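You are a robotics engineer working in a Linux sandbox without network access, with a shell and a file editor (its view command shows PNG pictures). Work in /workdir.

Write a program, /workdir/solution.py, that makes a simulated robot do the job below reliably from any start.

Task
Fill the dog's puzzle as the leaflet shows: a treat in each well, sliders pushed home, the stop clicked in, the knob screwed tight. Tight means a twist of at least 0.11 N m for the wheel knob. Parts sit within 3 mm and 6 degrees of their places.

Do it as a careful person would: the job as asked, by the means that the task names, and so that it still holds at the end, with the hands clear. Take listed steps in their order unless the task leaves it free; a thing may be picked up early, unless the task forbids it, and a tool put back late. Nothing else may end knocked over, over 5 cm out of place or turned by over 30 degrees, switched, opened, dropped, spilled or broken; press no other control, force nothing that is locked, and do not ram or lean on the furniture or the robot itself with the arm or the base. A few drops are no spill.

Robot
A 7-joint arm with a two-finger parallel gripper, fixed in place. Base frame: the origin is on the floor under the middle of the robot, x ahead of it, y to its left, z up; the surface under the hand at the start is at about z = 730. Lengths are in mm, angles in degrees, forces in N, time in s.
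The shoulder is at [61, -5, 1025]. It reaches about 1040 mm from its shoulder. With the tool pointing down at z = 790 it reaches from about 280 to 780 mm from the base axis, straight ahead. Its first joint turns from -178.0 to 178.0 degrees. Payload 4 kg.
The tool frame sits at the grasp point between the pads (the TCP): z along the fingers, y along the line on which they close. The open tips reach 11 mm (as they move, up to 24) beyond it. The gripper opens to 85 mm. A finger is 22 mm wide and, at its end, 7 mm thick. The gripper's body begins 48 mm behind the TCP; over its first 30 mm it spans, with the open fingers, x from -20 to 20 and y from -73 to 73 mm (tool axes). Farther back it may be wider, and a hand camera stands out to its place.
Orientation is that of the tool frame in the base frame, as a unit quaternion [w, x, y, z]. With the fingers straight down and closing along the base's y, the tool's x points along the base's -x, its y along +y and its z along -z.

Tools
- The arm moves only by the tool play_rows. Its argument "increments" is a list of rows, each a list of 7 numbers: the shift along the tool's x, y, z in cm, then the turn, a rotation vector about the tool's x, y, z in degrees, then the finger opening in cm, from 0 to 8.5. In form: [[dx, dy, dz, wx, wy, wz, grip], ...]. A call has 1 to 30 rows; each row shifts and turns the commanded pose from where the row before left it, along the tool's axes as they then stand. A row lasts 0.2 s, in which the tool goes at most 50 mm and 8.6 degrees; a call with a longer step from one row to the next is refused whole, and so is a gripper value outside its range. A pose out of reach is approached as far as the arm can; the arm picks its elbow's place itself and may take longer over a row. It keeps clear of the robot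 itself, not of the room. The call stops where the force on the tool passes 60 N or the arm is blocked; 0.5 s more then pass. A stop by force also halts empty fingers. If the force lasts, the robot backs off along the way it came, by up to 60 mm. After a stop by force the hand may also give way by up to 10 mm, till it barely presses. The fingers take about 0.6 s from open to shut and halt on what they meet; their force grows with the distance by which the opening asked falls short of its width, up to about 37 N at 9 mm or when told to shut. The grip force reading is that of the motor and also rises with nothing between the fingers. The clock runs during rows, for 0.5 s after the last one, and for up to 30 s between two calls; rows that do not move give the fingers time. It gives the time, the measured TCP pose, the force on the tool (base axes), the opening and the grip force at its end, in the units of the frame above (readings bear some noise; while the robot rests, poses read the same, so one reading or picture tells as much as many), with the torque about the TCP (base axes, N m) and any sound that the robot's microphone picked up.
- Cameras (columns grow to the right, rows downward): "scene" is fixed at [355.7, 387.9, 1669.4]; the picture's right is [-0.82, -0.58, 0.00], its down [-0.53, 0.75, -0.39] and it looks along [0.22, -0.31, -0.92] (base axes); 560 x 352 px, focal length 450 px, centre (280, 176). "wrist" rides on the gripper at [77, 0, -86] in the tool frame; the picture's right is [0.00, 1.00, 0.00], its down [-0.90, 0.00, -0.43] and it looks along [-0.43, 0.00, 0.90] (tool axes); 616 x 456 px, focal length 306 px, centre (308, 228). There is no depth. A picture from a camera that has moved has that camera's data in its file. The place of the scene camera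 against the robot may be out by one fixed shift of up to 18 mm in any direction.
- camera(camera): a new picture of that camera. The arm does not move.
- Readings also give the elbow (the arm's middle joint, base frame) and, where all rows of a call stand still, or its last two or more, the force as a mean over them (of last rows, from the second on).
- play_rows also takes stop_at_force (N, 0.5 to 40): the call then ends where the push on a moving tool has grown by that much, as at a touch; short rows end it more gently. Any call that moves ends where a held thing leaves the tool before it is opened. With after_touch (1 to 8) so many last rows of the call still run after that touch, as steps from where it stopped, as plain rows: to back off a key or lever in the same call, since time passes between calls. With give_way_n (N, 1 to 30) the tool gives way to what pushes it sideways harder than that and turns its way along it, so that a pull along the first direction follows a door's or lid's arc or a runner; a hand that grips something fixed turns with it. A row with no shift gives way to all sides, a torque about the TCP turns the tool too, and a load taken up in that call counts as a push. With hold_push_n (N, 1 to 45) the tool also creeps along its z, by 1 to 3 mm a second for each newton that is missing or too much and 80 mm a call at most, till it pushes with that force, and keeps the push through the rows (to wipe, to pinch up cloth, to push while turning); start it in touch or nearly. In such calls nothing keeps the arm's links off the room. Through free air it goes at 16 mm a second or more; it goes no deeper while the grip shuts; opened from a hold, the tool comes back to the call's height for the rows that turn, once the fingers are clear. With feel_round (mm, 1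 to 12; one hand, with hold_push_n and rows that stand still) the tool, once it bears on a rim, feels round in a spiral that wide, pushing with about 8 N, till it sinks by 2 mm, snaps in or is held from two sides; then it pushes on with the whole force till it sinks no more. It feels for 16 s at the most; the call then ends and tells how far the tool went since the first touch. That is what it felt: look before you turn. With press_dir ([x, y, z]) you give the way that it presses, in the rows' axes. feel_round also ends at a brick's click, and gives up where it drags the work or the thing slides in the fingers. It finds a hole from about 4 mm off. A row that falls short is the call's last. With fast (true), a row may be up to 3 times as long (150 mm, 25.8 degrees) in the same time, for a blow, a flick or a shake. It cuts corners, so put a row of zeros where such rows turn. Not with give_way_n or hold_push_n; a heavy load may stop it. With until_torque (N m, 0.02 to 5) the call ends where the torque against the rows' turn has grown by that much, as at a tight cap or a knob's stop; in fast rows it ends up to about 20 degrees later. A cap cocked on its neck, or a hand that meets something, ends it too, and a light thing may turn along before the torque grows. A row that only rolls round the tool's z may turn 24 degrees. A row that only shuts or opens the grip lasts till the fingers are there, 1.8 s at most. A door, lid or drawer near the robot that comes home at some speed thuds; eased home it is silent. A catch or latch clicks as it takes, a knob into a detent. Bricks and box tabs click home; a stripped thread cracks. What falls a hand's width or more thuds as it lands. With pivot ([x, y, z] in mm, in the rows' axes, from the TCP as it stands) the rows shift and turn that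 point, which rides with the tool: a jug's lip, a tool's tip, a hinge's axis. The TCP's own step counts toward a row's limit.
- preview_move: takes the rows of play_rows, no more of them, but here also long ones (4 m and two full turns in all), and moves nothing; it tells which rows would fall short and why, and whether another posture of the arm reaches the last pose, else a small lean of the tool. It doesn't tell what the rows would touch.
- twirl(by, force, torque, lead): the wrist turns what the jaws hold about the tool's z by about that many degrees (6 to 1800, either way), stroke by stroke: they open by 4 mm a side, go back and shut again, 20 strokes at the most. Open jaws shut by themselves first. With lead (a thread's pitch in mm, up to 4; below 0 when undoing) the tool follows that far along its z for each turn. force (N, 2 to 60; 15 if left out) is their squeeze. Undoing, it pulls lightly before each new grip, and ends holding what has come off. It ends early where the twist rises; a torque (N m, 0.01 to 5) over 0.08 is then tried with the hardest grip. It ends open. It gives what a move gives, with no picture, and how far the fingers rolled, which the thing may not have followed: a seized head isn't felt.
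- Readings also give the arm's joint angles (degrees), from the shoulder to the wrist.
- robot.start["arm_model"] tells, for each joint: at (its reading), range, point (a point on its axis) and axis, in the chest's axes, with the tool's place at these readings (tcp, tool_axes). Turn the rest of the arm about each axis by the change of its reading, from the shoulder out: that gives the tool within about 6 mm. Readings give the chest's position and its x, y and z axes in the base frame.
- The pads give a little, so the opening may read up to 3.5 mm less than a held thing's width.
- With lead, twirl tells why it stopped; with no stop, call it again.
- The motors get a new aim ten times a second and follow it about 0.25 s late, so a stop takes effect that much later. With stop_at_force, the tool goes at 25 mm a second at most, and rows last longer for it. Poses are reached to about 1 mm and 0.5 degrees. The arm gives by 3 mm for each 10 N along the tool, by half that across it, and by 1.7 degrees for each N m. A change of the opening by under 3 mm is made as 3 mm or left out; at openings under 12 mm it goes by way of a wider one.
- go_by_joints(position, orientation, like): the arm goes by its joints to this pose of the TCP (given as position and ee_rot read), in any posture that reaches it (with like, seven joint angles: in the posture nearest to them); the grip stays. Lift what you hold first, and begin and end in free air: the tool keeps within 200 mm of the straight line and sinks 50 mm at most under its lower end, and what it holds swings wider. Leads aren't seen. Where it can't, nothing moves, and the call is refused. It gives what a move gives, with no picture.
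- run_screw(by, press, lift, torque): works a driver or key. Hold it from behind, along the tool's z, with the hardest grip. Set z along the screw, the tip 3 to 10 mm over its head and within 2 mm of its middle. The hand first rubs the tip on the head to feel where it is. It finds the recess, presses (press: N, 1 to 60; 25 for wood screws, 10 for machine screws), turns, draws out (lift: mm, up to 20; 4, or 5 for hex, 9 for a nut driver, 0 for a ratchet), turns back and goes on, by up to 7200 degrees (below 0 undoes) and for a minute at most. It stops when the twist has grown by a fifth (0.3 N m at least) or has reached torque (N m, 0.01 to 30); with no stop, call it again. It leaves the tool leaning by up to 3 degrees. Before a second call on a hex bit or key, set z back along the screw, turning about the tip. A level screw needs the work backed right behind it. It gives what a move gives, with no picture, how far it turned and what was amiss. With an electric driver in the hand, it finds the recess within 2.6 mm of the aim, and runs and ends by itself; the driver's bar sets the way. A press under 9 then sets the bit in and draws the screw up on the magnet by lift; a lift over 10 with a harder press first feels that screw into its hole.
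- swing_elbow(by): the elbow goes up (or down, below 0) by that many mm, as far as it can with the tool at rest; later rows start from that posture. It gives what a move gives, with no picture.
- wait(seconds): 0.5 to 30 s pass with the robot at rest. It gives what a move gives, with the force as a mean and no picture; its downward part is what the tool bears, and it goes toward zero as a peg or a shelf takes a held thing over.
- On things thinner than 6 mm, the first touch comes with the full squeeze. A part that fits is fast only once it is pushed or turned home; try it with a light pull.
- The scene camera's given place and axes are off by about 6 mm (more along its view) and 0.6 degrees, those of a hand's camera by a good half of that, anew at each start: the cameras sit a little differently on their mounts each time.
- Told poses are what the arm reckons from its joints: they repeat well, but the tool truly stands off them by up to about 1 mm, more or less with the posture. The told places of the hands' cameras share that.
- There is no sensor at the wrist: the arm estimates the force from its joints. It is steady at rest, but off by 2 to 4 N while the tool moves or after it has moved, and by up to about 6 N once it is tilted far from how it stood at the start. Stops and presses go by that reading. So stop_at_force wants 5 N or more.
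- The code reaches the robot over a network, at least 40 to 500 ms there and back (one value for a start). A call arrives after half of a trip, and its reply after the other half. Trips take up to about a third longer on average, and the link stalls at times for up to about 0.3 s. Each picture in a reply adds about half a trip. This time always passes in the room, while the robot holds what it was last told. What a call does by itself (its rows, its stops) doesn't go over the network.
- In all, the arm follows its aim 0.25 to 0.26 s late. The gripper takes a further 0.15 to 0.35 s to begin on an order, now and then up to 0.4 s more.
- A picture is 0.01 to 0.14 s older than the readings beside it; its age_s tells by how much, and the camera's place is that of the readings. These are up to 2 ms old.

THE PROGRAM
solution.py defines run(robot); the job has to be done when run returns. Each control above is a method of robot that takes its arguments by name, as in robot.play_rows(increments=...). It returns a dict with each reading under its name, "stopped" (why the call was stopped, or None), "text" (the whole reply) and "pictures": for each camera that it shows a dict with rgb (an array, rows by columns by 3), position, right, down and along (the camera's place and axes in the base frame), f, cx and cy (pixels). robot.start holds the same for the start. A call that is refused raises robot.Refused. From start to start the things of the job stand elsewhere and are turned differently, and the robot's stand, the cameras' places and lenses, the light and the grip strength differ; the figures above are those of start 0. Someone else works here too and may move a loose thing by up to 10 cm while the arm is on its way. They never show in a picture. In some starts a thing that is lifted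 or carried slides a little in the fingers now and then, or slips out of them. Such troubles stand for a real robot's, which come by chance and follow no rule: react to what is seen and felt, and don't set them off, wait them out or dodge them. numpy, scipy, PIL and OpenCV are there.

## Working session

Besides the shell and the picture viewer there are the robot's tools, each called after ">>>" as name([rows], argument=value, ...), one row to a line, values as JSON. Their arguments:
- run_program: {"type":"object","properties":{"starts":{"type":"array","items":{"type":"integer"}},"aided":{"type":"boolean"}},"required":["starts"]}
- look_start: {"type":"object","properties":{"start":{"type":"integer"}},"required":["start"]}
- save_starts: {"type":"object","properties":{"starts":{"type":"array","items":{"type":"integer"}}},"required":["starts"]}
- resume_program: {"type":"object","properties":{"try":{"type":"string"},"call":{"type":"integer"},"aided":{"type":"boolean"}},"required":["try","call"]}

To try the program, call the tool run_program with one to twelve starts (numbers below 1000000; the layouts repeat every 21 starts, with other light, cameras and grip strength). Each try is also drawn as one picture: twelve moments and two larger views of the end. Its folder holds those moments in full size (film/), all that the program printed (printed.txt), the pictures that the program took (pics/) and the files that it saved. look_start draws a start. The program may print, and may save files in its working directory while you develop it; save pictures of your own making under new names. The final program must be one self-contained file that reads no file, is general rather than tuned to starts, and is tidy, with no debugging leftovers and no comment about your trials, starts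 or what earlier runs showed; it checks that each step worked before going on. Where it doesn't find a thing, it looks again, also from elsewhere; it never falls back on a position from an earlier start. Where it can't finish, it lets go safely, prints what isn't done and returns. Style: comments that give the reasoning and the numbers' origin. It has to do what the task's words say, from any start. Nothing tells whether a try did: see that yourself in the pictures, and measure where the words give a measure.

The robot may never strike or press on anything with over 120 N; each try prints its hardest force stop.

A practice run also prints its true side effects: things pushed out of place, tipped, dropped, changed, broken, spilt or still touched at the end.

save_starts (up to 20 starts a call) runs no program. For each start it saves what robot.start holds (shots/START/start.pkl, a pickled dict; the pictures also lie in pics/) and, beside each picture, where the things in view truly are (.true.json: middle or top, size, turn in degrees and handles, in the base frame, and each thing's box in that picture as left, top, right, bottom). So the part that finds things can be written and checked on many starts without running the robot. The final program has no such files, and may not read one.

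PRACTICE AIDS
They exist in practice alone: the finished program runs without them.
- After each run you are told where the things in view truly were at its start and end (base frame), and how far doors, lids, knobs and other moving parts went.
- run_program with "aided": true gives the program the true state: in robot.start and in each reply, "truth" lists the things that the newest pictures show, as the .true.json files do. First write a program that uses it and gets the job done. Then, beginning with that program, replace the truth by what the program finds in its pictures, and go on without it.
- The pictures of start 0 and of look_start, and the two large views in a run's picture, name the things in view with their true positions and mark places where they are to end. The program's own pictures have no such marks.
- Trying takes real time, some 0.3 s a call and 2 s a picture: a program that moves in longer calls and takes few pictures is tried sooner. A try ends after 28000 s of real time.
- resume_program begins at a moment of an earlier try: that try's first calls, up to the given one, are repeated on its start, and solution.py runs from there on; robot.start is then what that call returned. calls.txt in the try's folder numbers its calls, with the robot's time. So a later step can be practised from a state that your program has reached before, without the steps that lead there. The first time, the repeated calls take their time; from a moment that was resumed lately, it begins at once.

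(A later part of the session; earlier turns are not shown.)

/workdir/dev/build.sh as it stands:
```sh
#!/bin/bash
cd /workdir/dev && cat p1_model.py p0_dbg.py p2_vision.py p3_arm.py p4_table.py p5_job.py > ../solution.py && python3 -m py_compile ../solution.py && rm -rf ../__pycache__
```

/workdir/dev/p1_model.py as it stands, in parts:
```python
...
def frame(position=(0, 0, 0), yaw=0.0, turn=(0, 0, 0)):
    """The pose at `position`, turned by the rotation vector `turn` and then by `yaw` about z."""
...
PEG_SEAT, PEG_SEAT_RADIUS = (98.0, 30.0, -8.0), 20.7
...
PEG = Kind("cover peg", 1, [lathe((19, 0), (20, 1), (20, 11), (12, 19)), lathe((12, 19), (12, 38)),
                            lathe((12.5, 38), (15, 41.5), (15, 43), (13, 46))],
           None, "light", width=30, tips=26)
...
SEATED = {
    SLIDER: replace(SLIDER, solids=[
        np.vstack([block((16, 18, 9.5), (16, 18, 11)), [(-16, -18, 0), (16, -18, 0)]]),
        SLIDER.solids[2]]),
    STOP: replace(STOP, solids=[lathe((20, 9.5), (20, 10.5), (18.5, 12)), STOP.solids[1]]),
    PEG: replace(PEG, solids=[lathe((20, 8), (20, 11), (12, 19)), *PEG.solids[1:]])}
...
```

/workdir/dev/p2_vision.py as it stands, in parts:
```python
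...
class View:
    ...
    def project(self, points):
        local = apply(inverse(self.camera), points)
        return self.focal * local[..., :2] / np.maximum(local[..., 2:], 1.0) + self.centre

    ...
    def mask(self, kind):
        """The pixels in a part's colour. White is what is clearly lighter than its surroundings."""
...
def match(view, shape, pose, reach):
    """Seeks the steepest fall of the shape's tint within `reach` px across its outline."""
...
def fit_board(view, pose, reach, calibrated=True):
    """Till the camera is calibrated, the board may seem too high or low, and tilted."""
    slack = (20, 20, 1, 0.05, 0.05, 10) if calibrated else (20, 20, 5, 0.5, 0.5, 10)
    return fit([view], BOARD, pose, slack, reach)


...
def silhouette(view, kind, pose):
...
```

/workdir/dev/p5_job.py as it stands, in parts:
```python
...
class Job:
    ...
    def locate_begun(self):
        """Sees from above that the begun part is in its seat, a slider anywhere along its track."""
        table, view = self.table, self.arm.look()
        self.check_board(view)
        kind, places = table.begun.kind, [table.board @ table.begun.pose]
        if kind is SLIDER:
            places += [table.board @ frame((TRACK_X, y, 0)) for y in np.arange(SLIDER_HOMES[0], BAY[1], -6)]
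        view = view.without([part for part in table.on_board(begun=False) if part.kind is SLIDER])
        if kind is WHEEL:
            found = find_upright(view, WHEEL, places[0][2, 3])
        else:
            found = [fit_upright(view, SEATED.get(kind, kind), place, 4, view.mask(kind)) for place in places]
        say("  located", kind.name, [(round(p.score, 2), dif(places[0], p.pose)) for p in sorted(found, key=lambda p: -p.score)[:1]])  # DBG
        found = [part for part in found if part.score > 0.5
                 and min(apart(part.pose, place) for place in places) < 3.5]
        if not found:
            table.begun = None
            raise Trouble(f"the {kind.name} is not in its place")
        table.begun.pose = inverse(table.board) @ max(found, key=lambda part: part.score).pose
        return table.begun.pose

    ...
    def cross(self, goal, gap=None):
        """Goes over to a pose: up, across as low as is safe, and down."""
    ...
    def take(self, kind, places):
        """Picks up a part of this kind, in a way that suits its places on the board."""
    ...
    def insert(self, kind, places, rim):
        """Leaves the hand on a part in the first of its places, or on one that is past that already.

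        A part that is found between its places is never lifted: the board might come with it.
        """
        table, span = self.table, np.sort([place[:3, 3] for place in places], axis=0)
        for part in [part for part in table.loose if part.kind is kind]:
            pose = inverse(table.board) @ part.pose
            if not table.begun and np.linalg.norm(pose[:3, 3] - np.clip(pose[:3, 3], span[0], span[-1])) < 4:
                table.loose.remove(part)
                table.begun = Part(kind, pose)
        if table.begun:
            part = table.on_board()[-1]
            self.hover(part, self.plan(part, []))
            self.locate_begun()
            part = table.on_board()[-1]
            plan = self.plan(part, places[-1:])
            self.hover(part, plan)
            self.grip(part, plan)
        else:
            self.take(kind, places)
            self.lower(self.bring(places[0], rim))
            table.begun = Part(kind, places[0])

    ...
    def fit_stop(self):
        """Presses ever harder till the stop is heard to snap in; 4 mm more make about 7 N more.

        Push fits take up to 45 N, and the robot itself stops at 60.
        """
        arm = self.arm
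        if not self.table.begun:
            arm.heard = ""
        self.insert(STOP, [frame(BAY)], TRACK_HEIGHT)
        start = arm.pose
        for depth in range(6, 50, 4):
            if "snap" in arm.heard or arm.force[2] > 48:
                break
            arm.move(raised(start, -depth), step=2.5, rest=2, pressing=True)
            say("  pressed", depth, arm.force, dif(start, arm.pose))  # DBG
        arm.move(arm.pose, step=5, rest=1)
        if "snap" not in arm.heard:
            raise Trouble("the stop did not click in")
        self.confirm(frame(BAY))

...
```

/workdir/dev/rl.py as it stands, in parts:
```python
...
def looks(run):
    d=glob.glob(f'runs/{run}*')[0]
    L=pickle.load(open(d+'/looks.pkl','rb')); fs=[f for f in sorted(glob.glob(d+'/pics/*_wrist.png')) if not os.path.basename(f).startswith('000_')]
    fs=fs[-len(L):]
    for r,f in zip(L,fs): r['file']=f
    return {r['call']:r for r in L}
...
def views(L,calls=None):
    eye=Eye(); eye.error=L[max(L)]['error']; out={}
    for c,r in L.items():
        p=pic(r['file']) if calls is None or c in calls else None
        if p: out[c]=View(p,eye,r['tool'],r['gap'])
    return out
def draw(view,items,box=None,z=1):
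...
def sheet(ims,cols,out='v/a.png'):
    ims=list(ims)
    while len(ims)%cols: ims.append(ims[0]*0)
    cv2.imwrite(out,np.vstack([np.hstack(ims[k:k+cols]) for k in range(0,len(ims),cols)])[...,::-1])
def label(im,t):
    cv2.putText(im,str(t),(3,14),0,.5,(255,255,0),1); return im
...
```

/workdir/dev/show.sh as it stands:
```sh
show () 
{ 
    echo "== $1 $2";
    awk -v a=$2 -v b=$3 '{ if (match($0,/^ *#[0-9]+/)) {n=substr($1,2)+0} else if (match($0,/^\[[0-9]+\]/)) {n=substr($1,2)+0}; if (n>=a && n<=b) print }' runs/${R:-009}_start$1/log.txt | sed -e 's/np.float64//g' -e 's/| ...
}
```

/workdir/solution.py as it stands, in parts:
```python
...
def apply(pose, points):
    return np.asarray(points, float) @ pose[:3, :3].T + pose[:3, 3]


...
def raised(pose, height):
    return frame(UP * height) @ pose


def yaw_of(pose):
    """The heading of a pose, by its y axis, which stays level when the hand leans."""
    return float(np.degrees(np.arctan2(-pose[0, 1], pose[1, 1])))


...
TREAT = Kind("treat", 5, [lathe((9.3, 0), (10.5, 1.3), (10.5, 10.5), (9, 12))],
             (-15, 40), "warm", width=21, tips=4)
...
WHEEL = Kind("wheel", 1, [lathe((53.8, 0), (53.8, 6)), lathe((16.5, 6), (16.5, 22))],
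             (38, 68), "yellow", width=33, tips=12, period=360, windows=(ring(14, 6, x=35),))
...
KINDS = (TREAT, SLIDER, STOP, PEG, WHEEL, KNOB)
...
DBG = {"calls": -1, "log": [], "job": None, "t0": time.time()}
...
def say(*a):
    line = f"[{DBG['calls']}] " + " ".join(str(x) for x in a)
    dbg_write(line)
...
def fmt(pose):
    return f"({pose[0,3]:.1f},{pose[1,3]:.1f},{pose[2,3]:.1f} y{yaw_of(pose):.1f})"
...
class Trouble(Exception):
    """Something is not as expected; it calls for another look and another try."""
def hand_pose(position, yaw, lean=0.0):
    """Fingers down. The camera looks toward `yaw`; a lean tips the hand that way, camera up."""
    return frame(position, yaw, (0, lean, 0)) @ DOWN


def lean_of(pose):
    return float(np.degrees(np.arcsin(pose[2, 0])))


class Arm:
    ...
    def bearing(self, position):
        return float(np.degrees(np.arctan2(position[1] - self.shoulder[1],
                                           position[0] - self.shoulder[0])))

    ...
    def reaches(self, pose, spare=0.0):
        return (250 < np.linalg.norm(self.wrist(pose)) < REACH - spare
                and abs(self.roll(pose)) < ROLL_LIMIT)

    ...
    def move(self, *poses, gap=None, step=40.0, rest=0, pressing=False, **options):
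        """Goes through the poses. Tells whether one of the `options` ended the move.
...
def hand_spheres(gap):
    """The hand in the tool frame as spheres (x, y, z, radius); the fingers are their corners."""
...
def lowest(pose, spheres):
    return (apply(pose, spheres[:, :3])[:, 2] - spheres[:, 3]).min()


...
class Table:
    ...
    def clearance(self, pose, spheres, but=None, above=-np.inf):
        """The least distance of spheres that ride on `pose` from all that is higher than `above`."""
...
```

View /workdir/v/a.png

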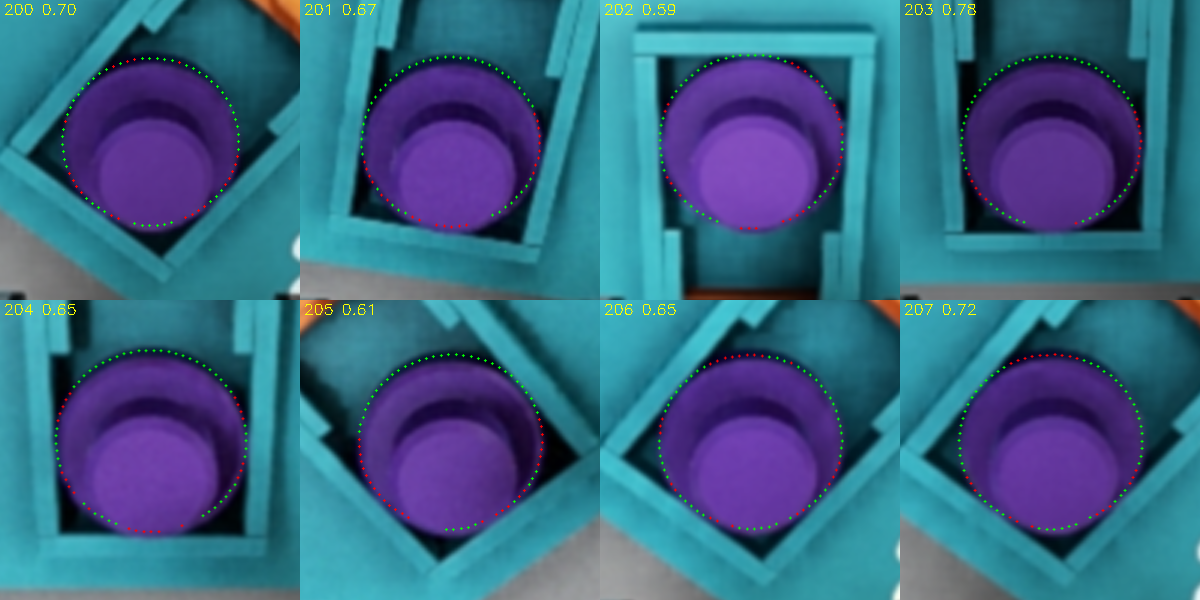

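```bash
cd /workdir; python3 - <<'E'
def sub(f,a,b):
    s=open(f).read(); assert s.count(a)==1,(f,a[:60],s.count(a)); open(f,'w').write(s.replace(a,b))
J='dev/p5_job.py'
sub(J,"""        found = [part for part in found if part.score > 0.5
""","""        # The dark gaps round a seated part shift its edges, so colour and place count for more.
        found = [part for part in found if part.score > 0.35
""")
sub(J,"""        if not self.table.begun:
            arm.heard = ""
""","")
sub(J,"""            self.take(kind, places)
            self.lower""","""            self.take(kind, places)
            self.arm.heard = ""
            self.lower""")
E
cat > dev/p6_stage.py <<'E'


_bring, _run, TODO = Job.bring, run, []


def bring(self, seat, rim):
    """Practice only: lets parts go in mid-carry, to try the recovery."""
    arm, table, kind, rng = self.arm, self.table, self.held.kind, DBG["rng"]
    if kind not in TODO or (kind is TREAT and len(table.fitted) < 2):
        return _bring(self, seat, rim)
    TODO.remove(kind)
    share = rng.uniform(0.1, 1.0)
    spot = arm.pose[:3, 3] * (1 - share) + (table.board @ seat)[:3, 3] * share
    lean = 0 if kind is WHEEL else rng.choice([0, 0, 35, 45])
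    yaw = arm.bearing(spot) + 180 + rng.uniform(-40, 40) if lean else yaw_of(arm.pose)
    goal = hand_pose((*spot[:2], 800), yaw, lean)
    if not arm.reaches(goal): goal = hand_pose((*spot[:2], 800), arm.bearing(spot) + 180, 0)
    corners = apply(self.held.pose, kind.corners)
    spheres = np.vstack([hand_spheres(kind.width + 16), np.c_[corners, np.zeros(len(corners))]])
    while lowest(goal, spheres) < 786 or table.clearance(goal, spheres) < 10: goal = raised(goal, 3)
    self.cross(goal)
    say("DROP", kind.name, fmt(arm.pose), "lean", round(lean_of(arm.pose)), "J", arm.reply["joint angles"])
    arm.move(gap=arm.width + 16, rest=3)
    arm.move(gap=kind.width - 10, rest=1)
    raise Trouble("staged release")


def run(robot):
    DBG["rng"] = rng = np.random.default_rng(int(abs(robot.start["position"][0] * 100 + robot.start["position"][1] * 10)))
    TODO.extend(KINDS[k] for k in rng.permutation(6)[:3])
    Job.bring = bring
    _run(robot)
E
dev/build.sh; cp solution.py dev/solution_dbg.py; cat dev/p6_stage.py >> solution.py; python3 -m py_compile solution.py; rm -rf __pycache__
```

```text
(no output)
```

>>> run_program(starts=[212,213,214,215,216,217,218,219,220,221], aided=true)

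```text
start 212: the program ran to its end; ended at 961 s after 400 calls; force stops 0; side effects: none; picture: runs/012_start212/film.png
truly, at the start (base frame, mm): dog puzzle board middle [722.0, 118.0, 760.0], turned -99.0 degrees; round dog treat middle [540.0, 367.0, 736.0], turned 22.0 degrees; round dog treat middle [510.0, 476.0, 736.0], turned -165.0 degrees; round dog treat middle [518.0, 163.0, 736.0], turned 180.0 degrees; round dog treat middle [486.0, 309.0, 736.0], turned 155.0 degrees; round dog treat middle [492.0, 232.0, 736.0], turned 161.0 degrees; window wheel middle [700.0, 363.0, 741.0], turned 159.0 degrees; slider middle [774.0, -89.0, 744.0], turned 149.0 degrees; slider middle [563.0, 20.0, 744.0], turned 155.0 degrees; cover peg middle [562.0, 107.0, 753.0], turned 93.0 degrees; wheel knob middle [570.0, 179.0, 739.0], turned 33.0 degrees; track stop middle [489.0, -69.0, 744.0], turned -84.0 degrees; small valve middle [575.0, 487.0, 767.0], turned -90.0 degrees; small valve middle [631.0, 487.0, 767.0], turned -90.0 degrees; capacitor middle [695.0, 478.0, 777.0], turned -70.0 degrees; pilot bulb middle [573.0, 545.0, 753.0], turned -90.0 degrees
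truly, at the end (base frame, mm): dog puzzle board middle [722.0, 118.0, 760.0], turned -99.0 degrees; window wheel middle [733.0, 183.0, 771.0], turned -99.0 degrees; slider middle [732.0, 82.0, 774.0], turned 81.0 degrees; slider middle [768.0, 77.0, 774.0], turned -99.0 degrees; cover peg middle [736.0, 16.0, 775.0], turned 84.0 degrees; wheel knob middle [732.0, 183.0, 792.0], turned 44.0 degrees; track stop middle [675.0, 91.0, 774.0], turned -62.0 degrees; puzzle leaflet middle [958.0, 80.0, 863.0], turned -89.0 degrees; capacitor middle [695.0, 478.0, 777.0], turned -70.0 degrees; small valve middle [631.0, 487.0, 767.0], turned -90.0 degrees; small valve middle [575.0, 487.0, 767.0], turned -90.0 degrees; tall valve middle [695.0, 547.0, 791.0], turned -120.0 degrees; small valve middle [631.0, 543.0, 767.0], turned -90.0 degrees; valve block middle [635.0, 547.0, 739.0], turned -90.0 degrees
Looking again: staged release
Looking again: the fingers did not close on the treat
Looking again: staged release
Looking again: the cover peg is not in its place
Looking again: stopped in row 3: the held thing left the tool; the commanded pose is now the measured one
Looking again: staged release
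The puzzle is filled and the knob is tight.

start 213: the program ran to its end; ended at 1012 s after 503 calls; force stops 0; side effects: none; picture: runs/012_start213/film.png
truly, at the start (base frame, mm): dog puzzle board middle [545.0, -23.0, 760.0], turned 0.0 degrees; round dog treat middle [378.0, 13.0, 736.0], turned 168.0 degrees; round dog treat middle [535.0, 203.0, 736.0], turned -28.0 degrees; round dog treat middle [464.0, 137.0, 736.0], turned -99.0 degrees; round dog treat middle [395.0, 195.0, 736.0], turned 145.0 degrees; round dog treat middle [354.0, 230.0, 736.0], turned 83.0 degrees; window wheel middle [534.0, 326.0, 741.0], turned 6.0 degrees; slider middle [383.0, 109.0, 744.0], turned -164.0 degrees; slider middle [375.0, -95.0, 744.0], turned -125.0 degrees; cover peg middle [619.0, -196.0, 753.0], turned 114.0 degrees; wheel knob middle [668.0, 150.0, 739.0], turned 73.0 degrees; track stop middle [502.0, -187.0, 744.0], turned 98.0 degrees
truly, at the end (base frame, mm): dog puzzle board middle [545.0, -23.0, 760.0], turned 0.0 degrees; window wheel middle [479.0, -23.0, 771.0], turned -1.0 degrees; slider middle [579.0, -8.0, 774.0], turned -179.0 degrees; slider middle [579.0, 29.0, 774.0], turned -180.0 degrees; cover peg middle [644.0, 8.0, 775.0], turned -11.0 degrees; wheel knob middle [479.0, -23.0, 792.0], turned 137.0 degrees; track stop middle [579.0, -65.0, 774.0], turned -90.0 degrees; puzzle leaflet middle [817.0, 54.0, 863.0], turned -90.0 degrees
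Looking again: staged release
Looking again: the stop had fallen over
Looking again: staged release
Looking again: the cover peg had fallen over
Looking again: the fingers did not close on the wheel
Looking again: staged release
Looking again: the knob had fallen over
Looking again: the knob had fallen over
Looking again: the knob had fallen over
The puzzle is filled and the knob is tight.

start 214: the program ran to its end; ended at 1003 s after 414 calls; force stops 0; side effects: none; picture: runs/012_start214/film.png
truly, at the start (base frame, mm): dog puzzle board middle [568.0, 203.0, 760.0], turned -88.0 degrees; round dog treat middle [470.0, 391.0, 736.0], turned 63.0 degrees; round dog treat middle [388.0, 171.0, 736.0], turned -165.0 degrees; round dog treat middle [373.0, 377.0, 736.0], turned 78.0 degrees; round dog treat middle [375.0, 486.0, 736.0], turned 72.0 degrees; round dog treat middle [513.0, 448.0, 736.0], turned -149.0 degrees; window wheel middle [618.0, 427.0, 741.0], turned -41.0 degrees; slider middle [704.0, 155.0, 744.0], turned 180.0 degrees; slider middle [543.0, -61.0, 744.0], turned -50.0 degrees; cover peg middle [722.0, -62.0, 753.0], turned 4.0 degrees; wheel knob middle [433.0, 446.0, 739.0], turned -158.0 degrees; track stop middle [434.0, 42.0, 744.0], turned 33.0 degrees; small valve middle [475.0, 587.0, 767.0], turned -90.0 degrees; small valve middle [531.0, 587.0, 767.0], turned -90.0 degrees; pilot bulb middle [473.0, 645.0, 753.0], turned -90.0 degrees
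truly, at the end (base frame, mm): dog puzzle board middle [569.0, 203.0, 760.0], turned -88.0 degrees; window wheel middle [567.0, 269.0, 771.0], turned -87.0 degrees; slider middle [622.0, 170.0, 774.0], turned -88.0 degrees; slider middle [585.0, 170.0, 774.0], turned -88.0 degrees; cover peg middle [601.0, 107.0, 775.0], turned -4.0 degrees; wheel knob middle [567.0, 269.0, 792.0], turned 68.0 degrees; track stop middle [527.0, 167.0, 774.0], turned 70.0 degrees; puzzle leaflet middle [856.0, 269.0, 863.0], turned -92.0 degrees; capacitor middle [595.0, 578.0, 777.0], turned -70.0 degrees; small valve middle [531.0, 587.0, 767.0], turned -90.0 degrees; small valve middle [475.0, 587.0, 767.0], turned -90.0 degrees; tall valve middle [595.0, 647.0, 791.0], turned -120.0 degrees; small valve middle [531.0, 643.0, 767.0], turned -90.0 degrees; valve block middle [535.0, 647.0, 739.0], turned -90.0 degrees
Looking again: staged release
Looking again: the fingers did not close on the slider
Looking again: the slider had fallen over
Looking again: staged release
Looking again: staged release
Looking again: the wheel had fallen over
The puzzle is filled and the knob is tight.

start 215: the program ran to its end; ended at 806 s after 344 calls; force stops 0; side effects: none; picture: runs/012_start215/film.png
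truly, at the start (base frame, mm): dog puzzle board middle [506.0, 185.0, 760.0], turned -176.0 degrees; round dog treat middle [386.0, 322.0, 736.0], turned -55.0 degrees; round dog treat middle [460.0, 410.0, 736.0], turned -37.0 degrees; round dog treat middle [389.0, 394.0, 736.0], turned -3.0 degrees; round dog treat middle [697.0, 185.0, 736.0], turned -29.0 degrees; round dog treat middle [437.0, 347.0, 736.0], turned 147.0 degrees; window wheel middle [610.0, 416.0, 741.0], turned -157.0 degrees; slider middle [685.0, 89.0, 744.0], turned 121.0 degrees; slider middle [586.0, -4.0, 744.0], turned 133.0 degrees; cover peg middle [479.0, -58.0, 753.0], turned -149.0 degrees; wheel knob middle [722.0, 292.0, 739.0], turned -143.0 degrees; track stop middle [494.0, 18.0, 744.0], turned -150.0 degrees; small valve middle [475.0, 537.0, 767.0], turned -90.0 degrees; capacitor middle [595.0, 528.0, 777.0], turned -70.0 degrees; small valve middle [531.0, 537.0, 767.0], turned -90.0 degrees; puzzle leaflet middle [866.0, 220.0, 863.0], turned -92.0 degrees
truly, at the end (base frame, mm): dog puzzle board middle [507.0, 185.0, 760.0], turned -176.0 degrees; window wheel middle [572.0, 190.0, 771.0], turned -175.0 degrees; slider middle [477.0, 131.0, 774.0], turned -176.0 degrees; slider middle [474.0, 167.0, 774.0], turned -176.0 degrees; cover peg middle [412.0, 148.0, 775.0], turned -105.0 degrees; wheel knob middle [573.0, 190.0, 792.0], turned 55.0 degrees; track stop middle [470.0, 225.0, 774.0], turned -164.0 degrees; puzzle leaflet middle [866.0, 220.0, 863.0], turned -92.0 degrees; capacitor middle [595.0, 528.0, 777.0], turned -70.0 degrees; small valve middle [531.0, 537.0, 767.0], turned -90.0 degrees; small valve middle [475.0, 537.0, 767.0], turned -90.0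 degrees; tall valve middle [595.0, 597.0, 791.0], turned -120.0 degrees
Looking again: staged release
Looking again: staged release
Looking again: the arm falls short of its goal
Looking again: the arm falls short of its goal
Looking again: the arm falls short of its goal
Looking again: the arm falls short of its goal
Looking again: the arm falls short of its goal
Looking again: the arm falls short of its goal
Looking again: staged release
The puzzle is filled and the knob is tight.

start 216: the program ran to its end; ended at 821 s after 489 calls; force stops 0; side effects: none; picture: runs/012_start216/film.png
truly, at the start (base frame, mm): dog puzzle board middle [718.0, 151.0, 760.0], turned -99.0 degrees; round dog treat middle [513.0, 464.0, 736.0], turned -176.0 degrees; round dog treat middle [537.0, 177.0, 736.0], turned 146.0 degrees; round dog treat middle [468.0, 399.0, 736.0], turned -38.0 degrees; round dog treat middle [512.0, 224.0, 736.0], turned 24.0 degrees; round dog treat middle [571.0, 120.0, 736.0], turned -58.0 degrees; window wheel middle [653.0, 422.0, 741.0], turned 10.0 degrees; slider middle [776.0, -51.0, 744.0], turned 22.0 degrees; slider middle [546.0, 59.0, 744.0], turned -69.0 degrees; cover peg middle [589.0, -68.0, 753.0], turned -116.0 degrees; wheel knob middle [471.0, 300.0, 739.0], turned 25.0 degrees; track stop middle [729.0, -120.0, 744.0], turned -31.0 degrees
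truly, at the end (base frame, mm): dog puzzle board middle [719.0, 151.0, 760.0], turned -99.0 degrees; round dog treat middle [694.0, 222.0, 744.0], turned -120.0 degrees; round dog treat middle [765.0, 212.0, 744.0], turned -142.0 degrees; round dog treat middle [733.0, 50.0, 744.0], turned 3.0 degrees; window wheel middle [653.0, 422.0, 741.0], turned 10.0 degrees; slider middle [729.0, 114.0, 774.0], turned -99.0 degrees; slider middle [765.0, 109.0, 774.0], turned -99.0 degrees; cover peg middle [589.0, -68.0, 753.0], turned -116.0 degrees; wheel knob middle [471.0, 300.0, 739.0], turned 25.0 degrees; track stop middle [682.0, -40.0, 744.0], turned -1.0 degrees; puzzle leaflet middle [942.0, 212.0, 863.0], turned -91.0 degrees
Looking again: staged release
Looking again: the slider had fallen over
Looking again: the slider has slid in the fingers
Looking again: staged release
Looking again: the stop is not where it was
Looking again: the stop is not where it was
Looking again: the stop is not where it was
Looking again: the stop is not where it was
Looking again: the stop is not where it was
Looking again: no stop is to be seen
Looking again: the stop is not where it was
Looking again: the stop is not where it was
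Looking again: the stop is not where it was
Not fitted: stop, cover peg, wheel, knob

start 217: the program ran to its end; ended at 786 s after 370 calls; force stops 0; side effects: none; picture: runs/012_start217/film.png
truly, at the start (base frame, mm): dog puzzle board middle [527.0, 202.0, 760.0], turned -99.0 degrees; round dog treat middle [424.0, 385.0, 736.0], turned -102.0 degrees; round dog treat middle [476.0, 387.0, 736.0], turned 29.0 degrees; round dog treat middle [404.0, 523.0, 736.0], turned 157.0 degrees; round dog treat middle [685.0, 348.0, 736.0], turned 116.0 degrees; round dog treat middle [380.0, 300.0, 736.0], turned 115.0 degrees; window wheel middle [597.0, 449.0, 741.0], turned -27.0 degrees; slider middle [708.0, 87.0, 744.0], turned -167.0 degrees; slider middle [696.0, 3.0, 744.0], turned -99.0 degrees; cover peg middle [503.0, 18.0, 753.0], turned 150.0 degrees; wheel knob middle [376.0, 213.0, 739.0], turned 124.0 degrees; track stop middle [379.0, 43.0, 744.0], turned 128.0 degrees; small valve middle [475.0, 587.0, 767.0], turned -90.0 degrees; capacitor middle [595.0, 578.0, 777.0], turned -70.0 degrees; small valve middle [531.0, 587.0, 767.0], turned -90.0 degrees; puzzle leaflet middle [862.0, 204.0, 863.0], turned -91.0 degrees
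truly, at the end (base frame, mm): dog puzzle board middle [527.0, 201.0, 760.0], turned -99.0 degrees; window wheel middle [538.0, 267.0, 771.0], turned -100.0 degrees; slider middle [573.0, 159.0, 774.0], turned -99.0 degrees; slider middle [537.0, 165.0, 774.0], turned -99.0 degrees; cover peg middle [541.0, 99.0, 775.0], turned 120.0 degrees; wheel knob middle [538.0, 266.0, 792.0], turned 108.0 degrees; track stop middle [479.0, 175.0, 774.0], turned 140.0 degrees; puzzle leaflet middle [862.0, 204.0, 863.0], turned -91.0 degrees; capacitor middle [595.0, 578.0, 777.0], turned -70.0 degrees; small valve middle [531.0, 587.0, 767.0], turned -90.0 degrees; small valve middle [475.0, 587.0, 767.0], turned -90.0 degrees; tall valve middle [595.0, 647.0, 791.0], turned -120.0 degrees; small valve middle [531.0, 643.0, 767.0], turned -90.0 degrees; valve block middle [535.0, 647.0, 739.0], turned -90.0 degrees
Looking again: staged release
Looking again: the slider is not home
Looking again: staged release
Looking again: the wheel had fallen over
Looking again: staged release
The puzzle is filled and the knob is tight.

start 218: the program ran to its end; ended at 829 s after 377 calls; force stops 0; side effects: none; picture: runs/012_start218/film.png
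truly, at the start (base frame, mm): dog puzzle board middle [625.0, 65.0, 760.0], turned -90.0 degrees; round dog treat middle [441.0, 113.0, 736.0], turned -161.0 degrees; round dog treat middle [452.0, 171.0, 736.0], turned -81.0 degrees; round dog treat middle [426.0, 264.0, 736.0], turned 40.0 degrees; round dog treat middle [504.0, 120.0, 736.0], turned -13.0 degrees; round dog treat middle [743.0, 184.0, 736.0], turned 13.0 degrees; window wheel middle [646.0, 316.0, 741.0], turned -174.0 degrees; slider middle [470.0, -132.0, 744.0], turned -137.0 degrees; slider middle [488.0, 23.0, 744.0], turned -62.0 degrees; cover peg middle [546.0, -153.0, 753.0], turned 138.0 degrees; wheel knob middle [514.0, 328.0, 739.0], turned 12.0 degrees; track stop middle [417.0, -22.0, 744.0], turned -27.0 degrees; small valve middle [525.0, 437.0, 767.0], turned -90.0 degrees; small valve middle [581.0, 437.0, 767.0], turned -90.0 degrees; pilot bulb middle [523.0, 495.0, 753.0], turned -90.0 degrees; small valve middle [581.0, 493.0, 767.0], turned -90.0 degrees
truly, at the end (base frame, mm): dog puzzle board middle [625.0, 65.0, 760.0], turned -90.0 degrees; window wheel middle [624.0, 131.0, 771.0], turned -90.0 degrees; slider middle [641.0, 31.0, 774.0], turned -90.0 degrees; slider middle [677.0, 31.0, 774.0], turned -90.0 degrees; cover peg middle [655.0, -32.0, 775.0], turned 148.0 degrees; wheel knob middle [625.0, 131.0, 792.0], turned 67.0 degrees; track stop middle [582.0, 31.0, 774.0], turned 18.0 degrees; capacitor middle [645.0, 428.0, 777.0], turned -70.0 degrees; puzzle leaflet middle [896.0, -42.0, 863.0], turned -96.0 degrees; small valve middle [581.0, 437.0, 767.0], turned -90.0 degrees; small valve middle [525.0, 437.0, 767.0], turned -90.0 degrees; tall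 valve middle [645.0, 497.0, 791.0], turned -120.0 degrees; small valve middle [581.0, 493.0, 767.0], turned -90.0 degrees; valve block middle [585.0, 497.0, 739.0], turned -90.0 degrees; pilot bulb middle [523.0, 495.0, 753.0], turned -90.0 degrees
Looking again: staged release
Looking again: staged release
Looking again: staged release
Looking again: the knob had fallen over
Looking again: the knob had fallen over
The puzzle is filled and the knob is tight.

start 219: the program ran to its end; ended at 624 s after 310 calls; force stops 0; side effects: none; picture: runs/012_start219/film.png
truly, at the start (base frame, mm): dog puzzle board middle [571.0, 10.0, 760.0], turned -81.0 degrees; round dog treat middle [329.0, 222.0, 736.0], turned -146.0 degrees; round dog treat middle [376.0, 226.0, 736.0], turned 22.0 degrees; round dog treat middle [517.0, 229.0, 736.0], turned -130.0 degrees; round dog treat middle [462.0, 316.0, 736.0], turned -21.0 degrees; round dog treat middle [319.0, -73.0, 736.0], turned 29.0 degrees; window wheel middle [586.0, 357.0, 741.0], turned -4.0 degrees; slider middle [381.0, 99.0, 744.0], turned -173.0 degrees; slider middle [326.0, 17.0, 744.0], turned -111.0 degrees; cover peg middle [626.0, -182.0, 753.0], turned 66.0 degrees; wheel knob middle [346.0, 316.0, 739.0], turned -139.0 degrees; track stop middle [399.0, 11.0, 744.0], turned -122.0 degrees; puzzle leaflet middle [821.0, 83.0, 863.0], turned -88.0 degrees
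truly, at the end (base frame, mm): dog puzzle board middle [571.0, 11.0, 760.0], turned -81.0 degrees; window wheel middle [561.0, 76.0, 771.0], turned -81.0 degrees; slider middle [628.0, -15.0, 774.0], turned 99.0 degrees; slider middle [592.0, -21.0, 774.0], turned -81.0 degrees; cover peg middle [616.0, -81.0, 775.0], turned 75.0 degrees; wheel knob middle [561.0, 76.0, 792.0], turned 62.0 degrees; track stop middle [535.0, -30.0, 774.0], turned -122.0 degrees; puzzle leaflet middle [821.0, 83.0, 863.0], turned -88.0 degrees; capacitor middle [545.0, 478.0, 777.0], turned -70.0 degrees
Looking again: staged release
Looking again: staged release
Looking again: staged release
The puzzle is filled and the knob is tight.

start 220: the program ran to its end; ended at 818 s after 379 calls; force stops 0; side effects: none; picture: runs/012_start220/film.png
truly, at the start (base frame, mm): dog puzzle board middle [595.0, 127.0, 760.0], turned -171.0 degrees; round dog treat middle [403.0, -112.0, 736.0], turned 167.0 degrees; round dog treat middle [377.0, 344.0, 736.0], turned -44.0 degrees; round dog treat middle [379.0, 263.0, 736.0], turned -146.0 degrees; round dog treat middle [418.0, -27.0, 736.0], turned -15.0 degrees; round dog treat middle [391.0, 428.0, 736.0], turned -74.0 degrees; window wheel middle [485.0, 319.0, 741.0], turned -166.0 degrees; slider middle [604.0, -159.0, 744.0], turned -158.0 degrees; slider middle [436.0, -197.0, 744.0], turned 125.0 degrees; cover peg middle [527.0, -188.0, 753.0], turned 131.0 degrees; wheel knob middle [409.0, 118.0, 739.0], turned -59.0 degrees; track stop middle [503.0, -22.0, 744.0], turned -63.0 degrees
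truly, at the end (base frame, mm): dog puzzle board middle [595.0, 127.0, 760.0], turned -171.0 degrees; window wheel middle [661.0, 138.0, 771.0], turned -170.0 degrees; slider middle [570.0, 70.0, 774.0], turned -171.0 degrees; slider middle [564.0, 106.0, 774.0], turned -171.0 degrees; cover peg middle [504.0, 82.0, 775.0], turned 103.0 degrees; wheel knob middle [660.0, 138.0, 792.0], turned 164.0 degrees; track stop middle [555.0, 164.0, 774.0], turned -44.0 degrees; puzzle leaflet middle [874.0, 39.0, 863.0], turned -88.0 degrees; capacitor middle [595.0, 428.0, 777.0], turned -70.0 degrees; small valve middle [531.0, 437.0, 767.0], turned -90.0 degrees; small valve middle [475.0, 437.0, 767.0], turned -90.0 degrees; tall valve middle [595.0, 497.0, 791.0], turned -120.0 degrees; small valve middle [531.0, 493.0, 767.0], turned -90.0 degrees; valve block middle [535.0, 497.0, 739.0], turned -90.0 degrees
Looking again: staged release
Looking again: the fingers did not close on the slider
Looking again: staged release
Looking again: the wheel had fallen over
Looking again: staged release
The puzzle is filled and the knob is tight.

start 221: the program ran to its end; ended at 1097 s after 556 calls; force stops 0; side effects: none; picture: runs/012_start221/film.png
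truly, at the start (base frame, mm): dog puzzle board middle [559.0, 49.0, 760.0], turned -89.0 degrees; round dog treat middle [707.0, 145.0, 736.0], turned 54.0 degrees; round dog treat middle [400.0, 322.0, 736.0], turned -112.0 degrees; round dog treat middle [472.0, 283.0, 736.0], turned 105.0 degrees; round dog treat middle [421.0, 274.0, 736.0], turned 172.0 degrees; round dog treat middle [387.0, 91.0, 736.0], turned -13.0 degrees; window wheel middle [599.0, 285.0, 741.0], turned 136.0 degrees; slider middle [492.0, -178.0, 744.0], turned -51.0 degrees; slider middle [382.0, -164.0, 744.0], turned -138.0 degrees; cover peg middle [396.0, -39.0, 753.0], turned 138.0 degrees; wheel knob middle [476.0, 217.0, 739.0], turned -72.0 degrees; track stop middle [719.0, -211.0, 744.0], turned 67.0 degrees; small valve middle [475.0, 437.0, 767.0], turned -90.0 degrees; small valve middle [531.0, 437.0, 767.0], turned -90.0 degrees; pilot bulb middle [473.0, 495.0, 753.0], turned -90.0 degrees; capacitor middle [595.0, 428.0, 777.0], turned -70.0 degrees
truly, at the end (base frame, mm): dog puzzle board middle [559.0, 49.0, 760.0], turned -89.0 degrees; round dog treat middle [522.0, 114.0, 744.0], turned -53.0 degrees; round dog treat middle [591.0, -48.0, 744.0], turned 49.0 degrees; round dog treat middle [593.0, 115.0, 744.0], turned 38.0 degrees; window wheel middle [599.0, 285.0, 741.0], turned 136.0 degrees; slider middle [612.0, 15.0, 774.0], turned -89.0 degrees; slider middle [576.0, 16.0, 774.0], turned -89.0 degrees; cover peg middle [396.0, -39.0, 753.0], turned 138.0 degrees; wheel knob middle [476.0, 217.0, 739.0], turned -72.0 degrees; track stop middle [513.0, 19.0, 774.0], turned -130.0 degrees; puzzle leaflet middle [848.0, 131.0, 863.0], turned -92.0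 degrees; capacitor middle [595.0, 428.0, 777.0], turned -70.0 degrees; small valve middle [531.0, 437.0, 767.0], turned -90.0 degrees; small valve middle [475.0, 437.0, 767.0], turned -90.0 degrees
Looking again: staged release
Looking again: the slider has slid in the fingers
Looking again: staged release
Looking again: the fingers did not close on the stop
Looking again: the fingers did not close on the stop
Looking again: the fingers did not close on the stop
Looking again: the fingers did not close on the stop
Looking again: the fingers did not close on the stop
Looking again: the fingers did not close on the stop
Looking again: the fingers did not close on the stop
Looking again: the fingers did not close on the stop
Looking again: the fingers did not close on the stop
Not fitted: stop, cover peg, wheel, knob
```

```bash
cd /workdir; source dev/show.sh; R=012; f(){ grep -n "DROP\|TROUBLE\|stray\|stand up\|\] stop \|located stop\|  seen" runs/012_start$1/log.txt | sed 's/np.float64//' | awk -v k="$2" '/DROP/ && $0~k {on=1} on' | head -$3 | cut -d: -f2- | cut -c1-140; }; f 216 stop 12; echo; f 221 stop 12; grep -A8 "located stop" runs/012_start221/log.txt | head -9 | cut -c1-150; echo; grep -B1 "falls short" runs/012_start215/log.txt | grep "#" | cut -c1-260 | head -3;  f 215 " " 6; echo; grep -B7 "peg is not in" runs/012_start212/log.txt | cut -c1-150
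```

```text
[241] DROP stop (697.2,13.5,827.4 y-70.0) lean 0 J [-6.3, 57.5, -18.3, 56.6, 16.4, 68.2, 99.9]
[243] TROUBLE staged release
[258] stop [('(687.4,-40.2,730.0 y-0.0)', 0.5)]
[267]   stray (687.4,-40.2,730.0 y-0.0) (682.6,-40.1,746.9 y12.8) tilt 0 0.99 730.0 747
[270] TROUBLE the stop is not where it was
[285] stop [('(685.1,-37.4,730.0 y-0.0)', 0.5)]
[294]   stray (685.1,-37.4,730.0 y-0.0) (682.0,-40.1,745.9 y-25.3) tilt 0 0.98 730.0 746
[297] TROUBLE the stop is not where it was
[312] stop [('(688.1,-42.2,730.0 y-0.0)', 0.6)]
[321]   stray (688.1,-42.2,730.0 y-0.0) (682.2,-40.2,746.6 y29.2) tilt 0 0.99 730.0 747
[324] TROUBLE the stop is not where it was
[339] stop [('(685.6,-37.2,730.0 y-0.0)', 0.6)]

[208] DROP stop (527.1,3.8,825.7 y-156.4) lean 45 J [-45.8, 45.7, -39.0, 137.4, 9.9, -29.4, 38.0]
[210] TROUBLE staged release
[227] stop []
[236]   stray (512.8,18.3,769.0 y-0.0) (513.3,18.7,775.9 y-1.3) tilt 0 0.82 760.0 776
[245]   stray (513.3,18.7,775.9 y-1.3) (513.2,18.7,776.1 y3.9) tilt 0 0.81 760.0 776
[248]   seen (513.2,18.6,776.1 y-0.0) 0.79 d[-0.1 -0.1  0. ] r[ 0.   0.  -3.9]
[251] TROUBLE the fingers did not close on the stop
[266] stop []
[275]   stray (512.8,17.7,769.0 y-0.0) (513.3,18.8,776.0 y-2.2) tilt 0 0.83 760.0 776
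[284]   stray (513.3,18.8,776.0 y-2.2) (513.1,18.9,775.8 y-0.5) tilt 0 0.79 760.0 776
[287]   seen (513.1,18.7,775.8 y-0.0) 0.92 d[-0.  -0.2  0. ] r[0.  0.  0.5]
[290] TROUBLE the fingers did not close on the stop

    #193 R1003 t360.1 [477.2, 363.5, 1039.3] y-103.3 l0.5 F[-0.8, -0.4, 0.8] Tz0.05 w85.2 0.0 J-110,175  out of reach, approached as far as the arm can: row 3 (row 3: joint 6, 7 at its end (1 is at the shoulder); short by 35.0 mm and 3.0 degrees)
    #195 R1009 t362.3 [475.5, 362.2, 1047.3] y-103.8 l0.8 F[-0.1, -0.9, 1.4] Tz-0.12 w85.2 0.0 J-109,175  out of reach, approached as far as the arm can: row 1 (row 1: joint 6, 7 at its end (1 is at the shoulder); short by 18.0 mm and 0.0 degrees)
    #197 R1014 t364.6 [474.0, 361.9, 1055.8] y-103.8 l0.8 F[-0.8, -1.2, -1.0] Tz-0.14 w85.2 0.1 J-109,176  out of reach, approached as far as the arm can: row 1 (row 1: joint 6, 7 at its end (1 is at the shoulder); short by 9.0 mm and 0.0 degrees)
[64] DROP treat (408.4,193.9,815.0 y-99.9) lean 0 J [14.0, 33.7, -21.2, 113.3, 20.0, 36.4, 31.9]
[66] TROUBLE staged release
[81] stop [('(494.0,19.1,730.0 y-0.0)', 1.0)]
[90]   stray (408.4,193.2,760.0 y-0.0) (408.6,193.3,760.8 y-52.8) tilt 0 0.98 760.0 761
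[93]   seen (408.1,193.1,760.0 y-0.0) 1.0 d[-0.1 -0.5  0. ] r[ 0.   0.  52.8]
[108]   seen (697.6,185.4,730.0 y-0.0) 1.0 d[-0.3 -0.5  0. ] r[0. 0. 0.]

    #257 R1569 t496.1 [736.9, 17.7, 802.9] y91.3 l0.1 F[-2.5, 0.4, 0.7] Tz0.0 w29.0 30.7 J64,-68 TOUCH 
[257]   lowered d[-0.1 -0.8  0.1] r[ 0.  -0.1 -0.2]
    #258 R1576 t498.0 [736.2, 17.5, 802.5] y91.3 l0.1 F[-1.1, 1.6, 1.3] Tz-0.03 w39.6 0.1 J64,-68  mean force: [-1.38, 1.4, 1.01]
    #259 R1581 t500.0 [735.9, 17.8, 877.5] y91.3 l0.1 F[-1.4, 1.4, 0.5] Tz-0.08 w39.6 0.0 J64,-71  
    #260 R1583 picture
[260]   board 0.93 d[0.1 0.3 0.2] r[-0.  -0.1 -0. ]
[260]   located cover peg [(np.float64(0.0), 'd[ 0.2 -1.2 -0. ] r[ 0. -0. -0.]')]
[260] TROUBLE the cover peg is not in its place
```

```bash
cd /workdir; source dev/show.sh; R=012; show 215 170 192 120 | grep "#\|DROP\|TROUBLE" | grep -v picture | awk '{print $1,$4,$5,$6,$7,$8,$(NF)}' | sed 's/$/ ;/' | tr -d '\n' | cut -c1-1500; echo; grep -h "#1[78][0-9] .* J" runs/012_start215/log.txt | grep -o "^ *#[0-9]*\| J[-0-9,]*" | tr -d '\n'; echo; for d in runs/011*; do grep -o " J-\?[0-9]*," $d/log.txt | tr -d 'J,-' | sort -n | tail -1; done | tr '\n' ' '; grep -A14 "peg is not in" runs/012_start212/log.txt | head -1;  awk '/peg is not in/{on=1} on' runs/012_start212/log.txt | grep "cover peg\|stray\|plan" | head -7 | cut -c1-150
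python3 - <<'E'
import re
exec(open('dev/rl.py').read())
ims=[]
for d in sorted(glob.glob('runs/011*')+glob.glob('runs/012*')):
    L=looks(os.path.basename(d))
    cs=[int(m[1]) for m in (re.match(r'\[(\d+)\] +located cover',l) for l in open(d+'/log.txt')) if m][:1]
    for c in cs:
        r=L[c]; v=views(L,[c])[c]; b,_=fit_board(v,r['board'],4); P=b@frame(PEG_SEAT); m=v.mask(PEG)
        f=m[silhouette(v,SEATED[PEG],P)].mean(); print(d[-3:],round(f,2),end='; ')
        u=v.project(apply(P,(0,0,24)))
        ims.append((f,label(draw(v,[(SEATED[PEG],P)],(*u,200,200),1.5),f'{d[-3:]} {f:.2f}')))
sheet([i for f,i in sorted(ims,key=lambda t:t[0])[:3]],3)
E
```

```text
#171 [473.8, 166.3, 873.0] y-85.8 l0.6 J-38,48 ;#172 [493.4, 18.5, 843.0] y-110.1 l-0.1 J-30,45 ;#174 [493.7, 19.1, 789.5] y-110.0 l-0.2 J-26,42 ;#175 [494.1, 17.1, 768.4] y-109.9 l0.1 J-25,42 ;#176 [494.1, 17.1, 768.8] y-109.9 l0.1 J-25,42 ;#178 [493.8, 17.3, 826.1] y-110.1 l0.1 J-29,45 ;#179 [482.7, 109.3, 827.4] y163.5 l44.9 J16,-4 ;[179] (482.7,109.3,827.4 y163.5) lean 45 J -3.8] ;#180 [482.9, 110.2, 826.5] y163.5 l45.1 J15,-5 ;#181 [482.9, 110.2, 826.5] y163.5 l45.1 J15,-5 ;[181] release     release ;#182 [482.9, 110.2, 826.5] y163.5 l45.1 J15,-5 ;#183 [482.7, 110.6, 902.3] y163.6 l45.1 J28,24 ;#184 [483.2, 111.2, 1039.8] y163.6 l45.0 J23,83 ;#185 [479.7, -64.6, 1041.3] y89.8 l0.2 J-14,94 ;#187 [479.6, 185.3, 1039.3] y90.0 l0.1 J-21,59 ;#189 [479.1, 435.6, 1039.8] y90.2 l0.1 J-32,34 ;#191 [479.3, 434.2, 1038.7] y-110.0 l0.2 ap ;

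    #171 J-38,48    #172 J-30,45    #174 J-26,42    #175 J-25,42    #176 J-25,42    #178 J-29,45    #179 J16,-4    #180 J15,-5    #181 J15,-5    #182 J15,-5    #183 J28,24    #184 J23,83    #185 J-14,94    #187 J-21,59    #189 J-32,34
 81  92  46  44  32  46  44  43  97  40  43  45 [260] TROUBLE the cover peg is not in its place
[260] TROUBLE the cover peg is not in its place
[260] STEP cover peg ()
[277] cover peg []
[286]   stray (737.9,16.7,769.0 y-0.0) (735.5,16.5,753.1 y2.3) tilt 0 0.97 None 753
[286]   plan [ 0.1 90.   0. ]
[289]   located cover peg [(np.float64(1.0), 'd[-1.   0.1 -0. ] r[ 0. -0.  0.]')]
[289]   plan [ 0. 90.  0.]
200 0.9; 201 0.91; 202 0.8; 203 0.91; 204 0.79; 205 0.84; 206 0.91; 207 0.9; 208 0.89; 209 0.9; 210 0.93; 211 0.89; 212 0.25; 213 0.96; 214 0.89; 215 0.86; 217 0.88; 218 0.89; 219 0.88; 220 0.89; 
```

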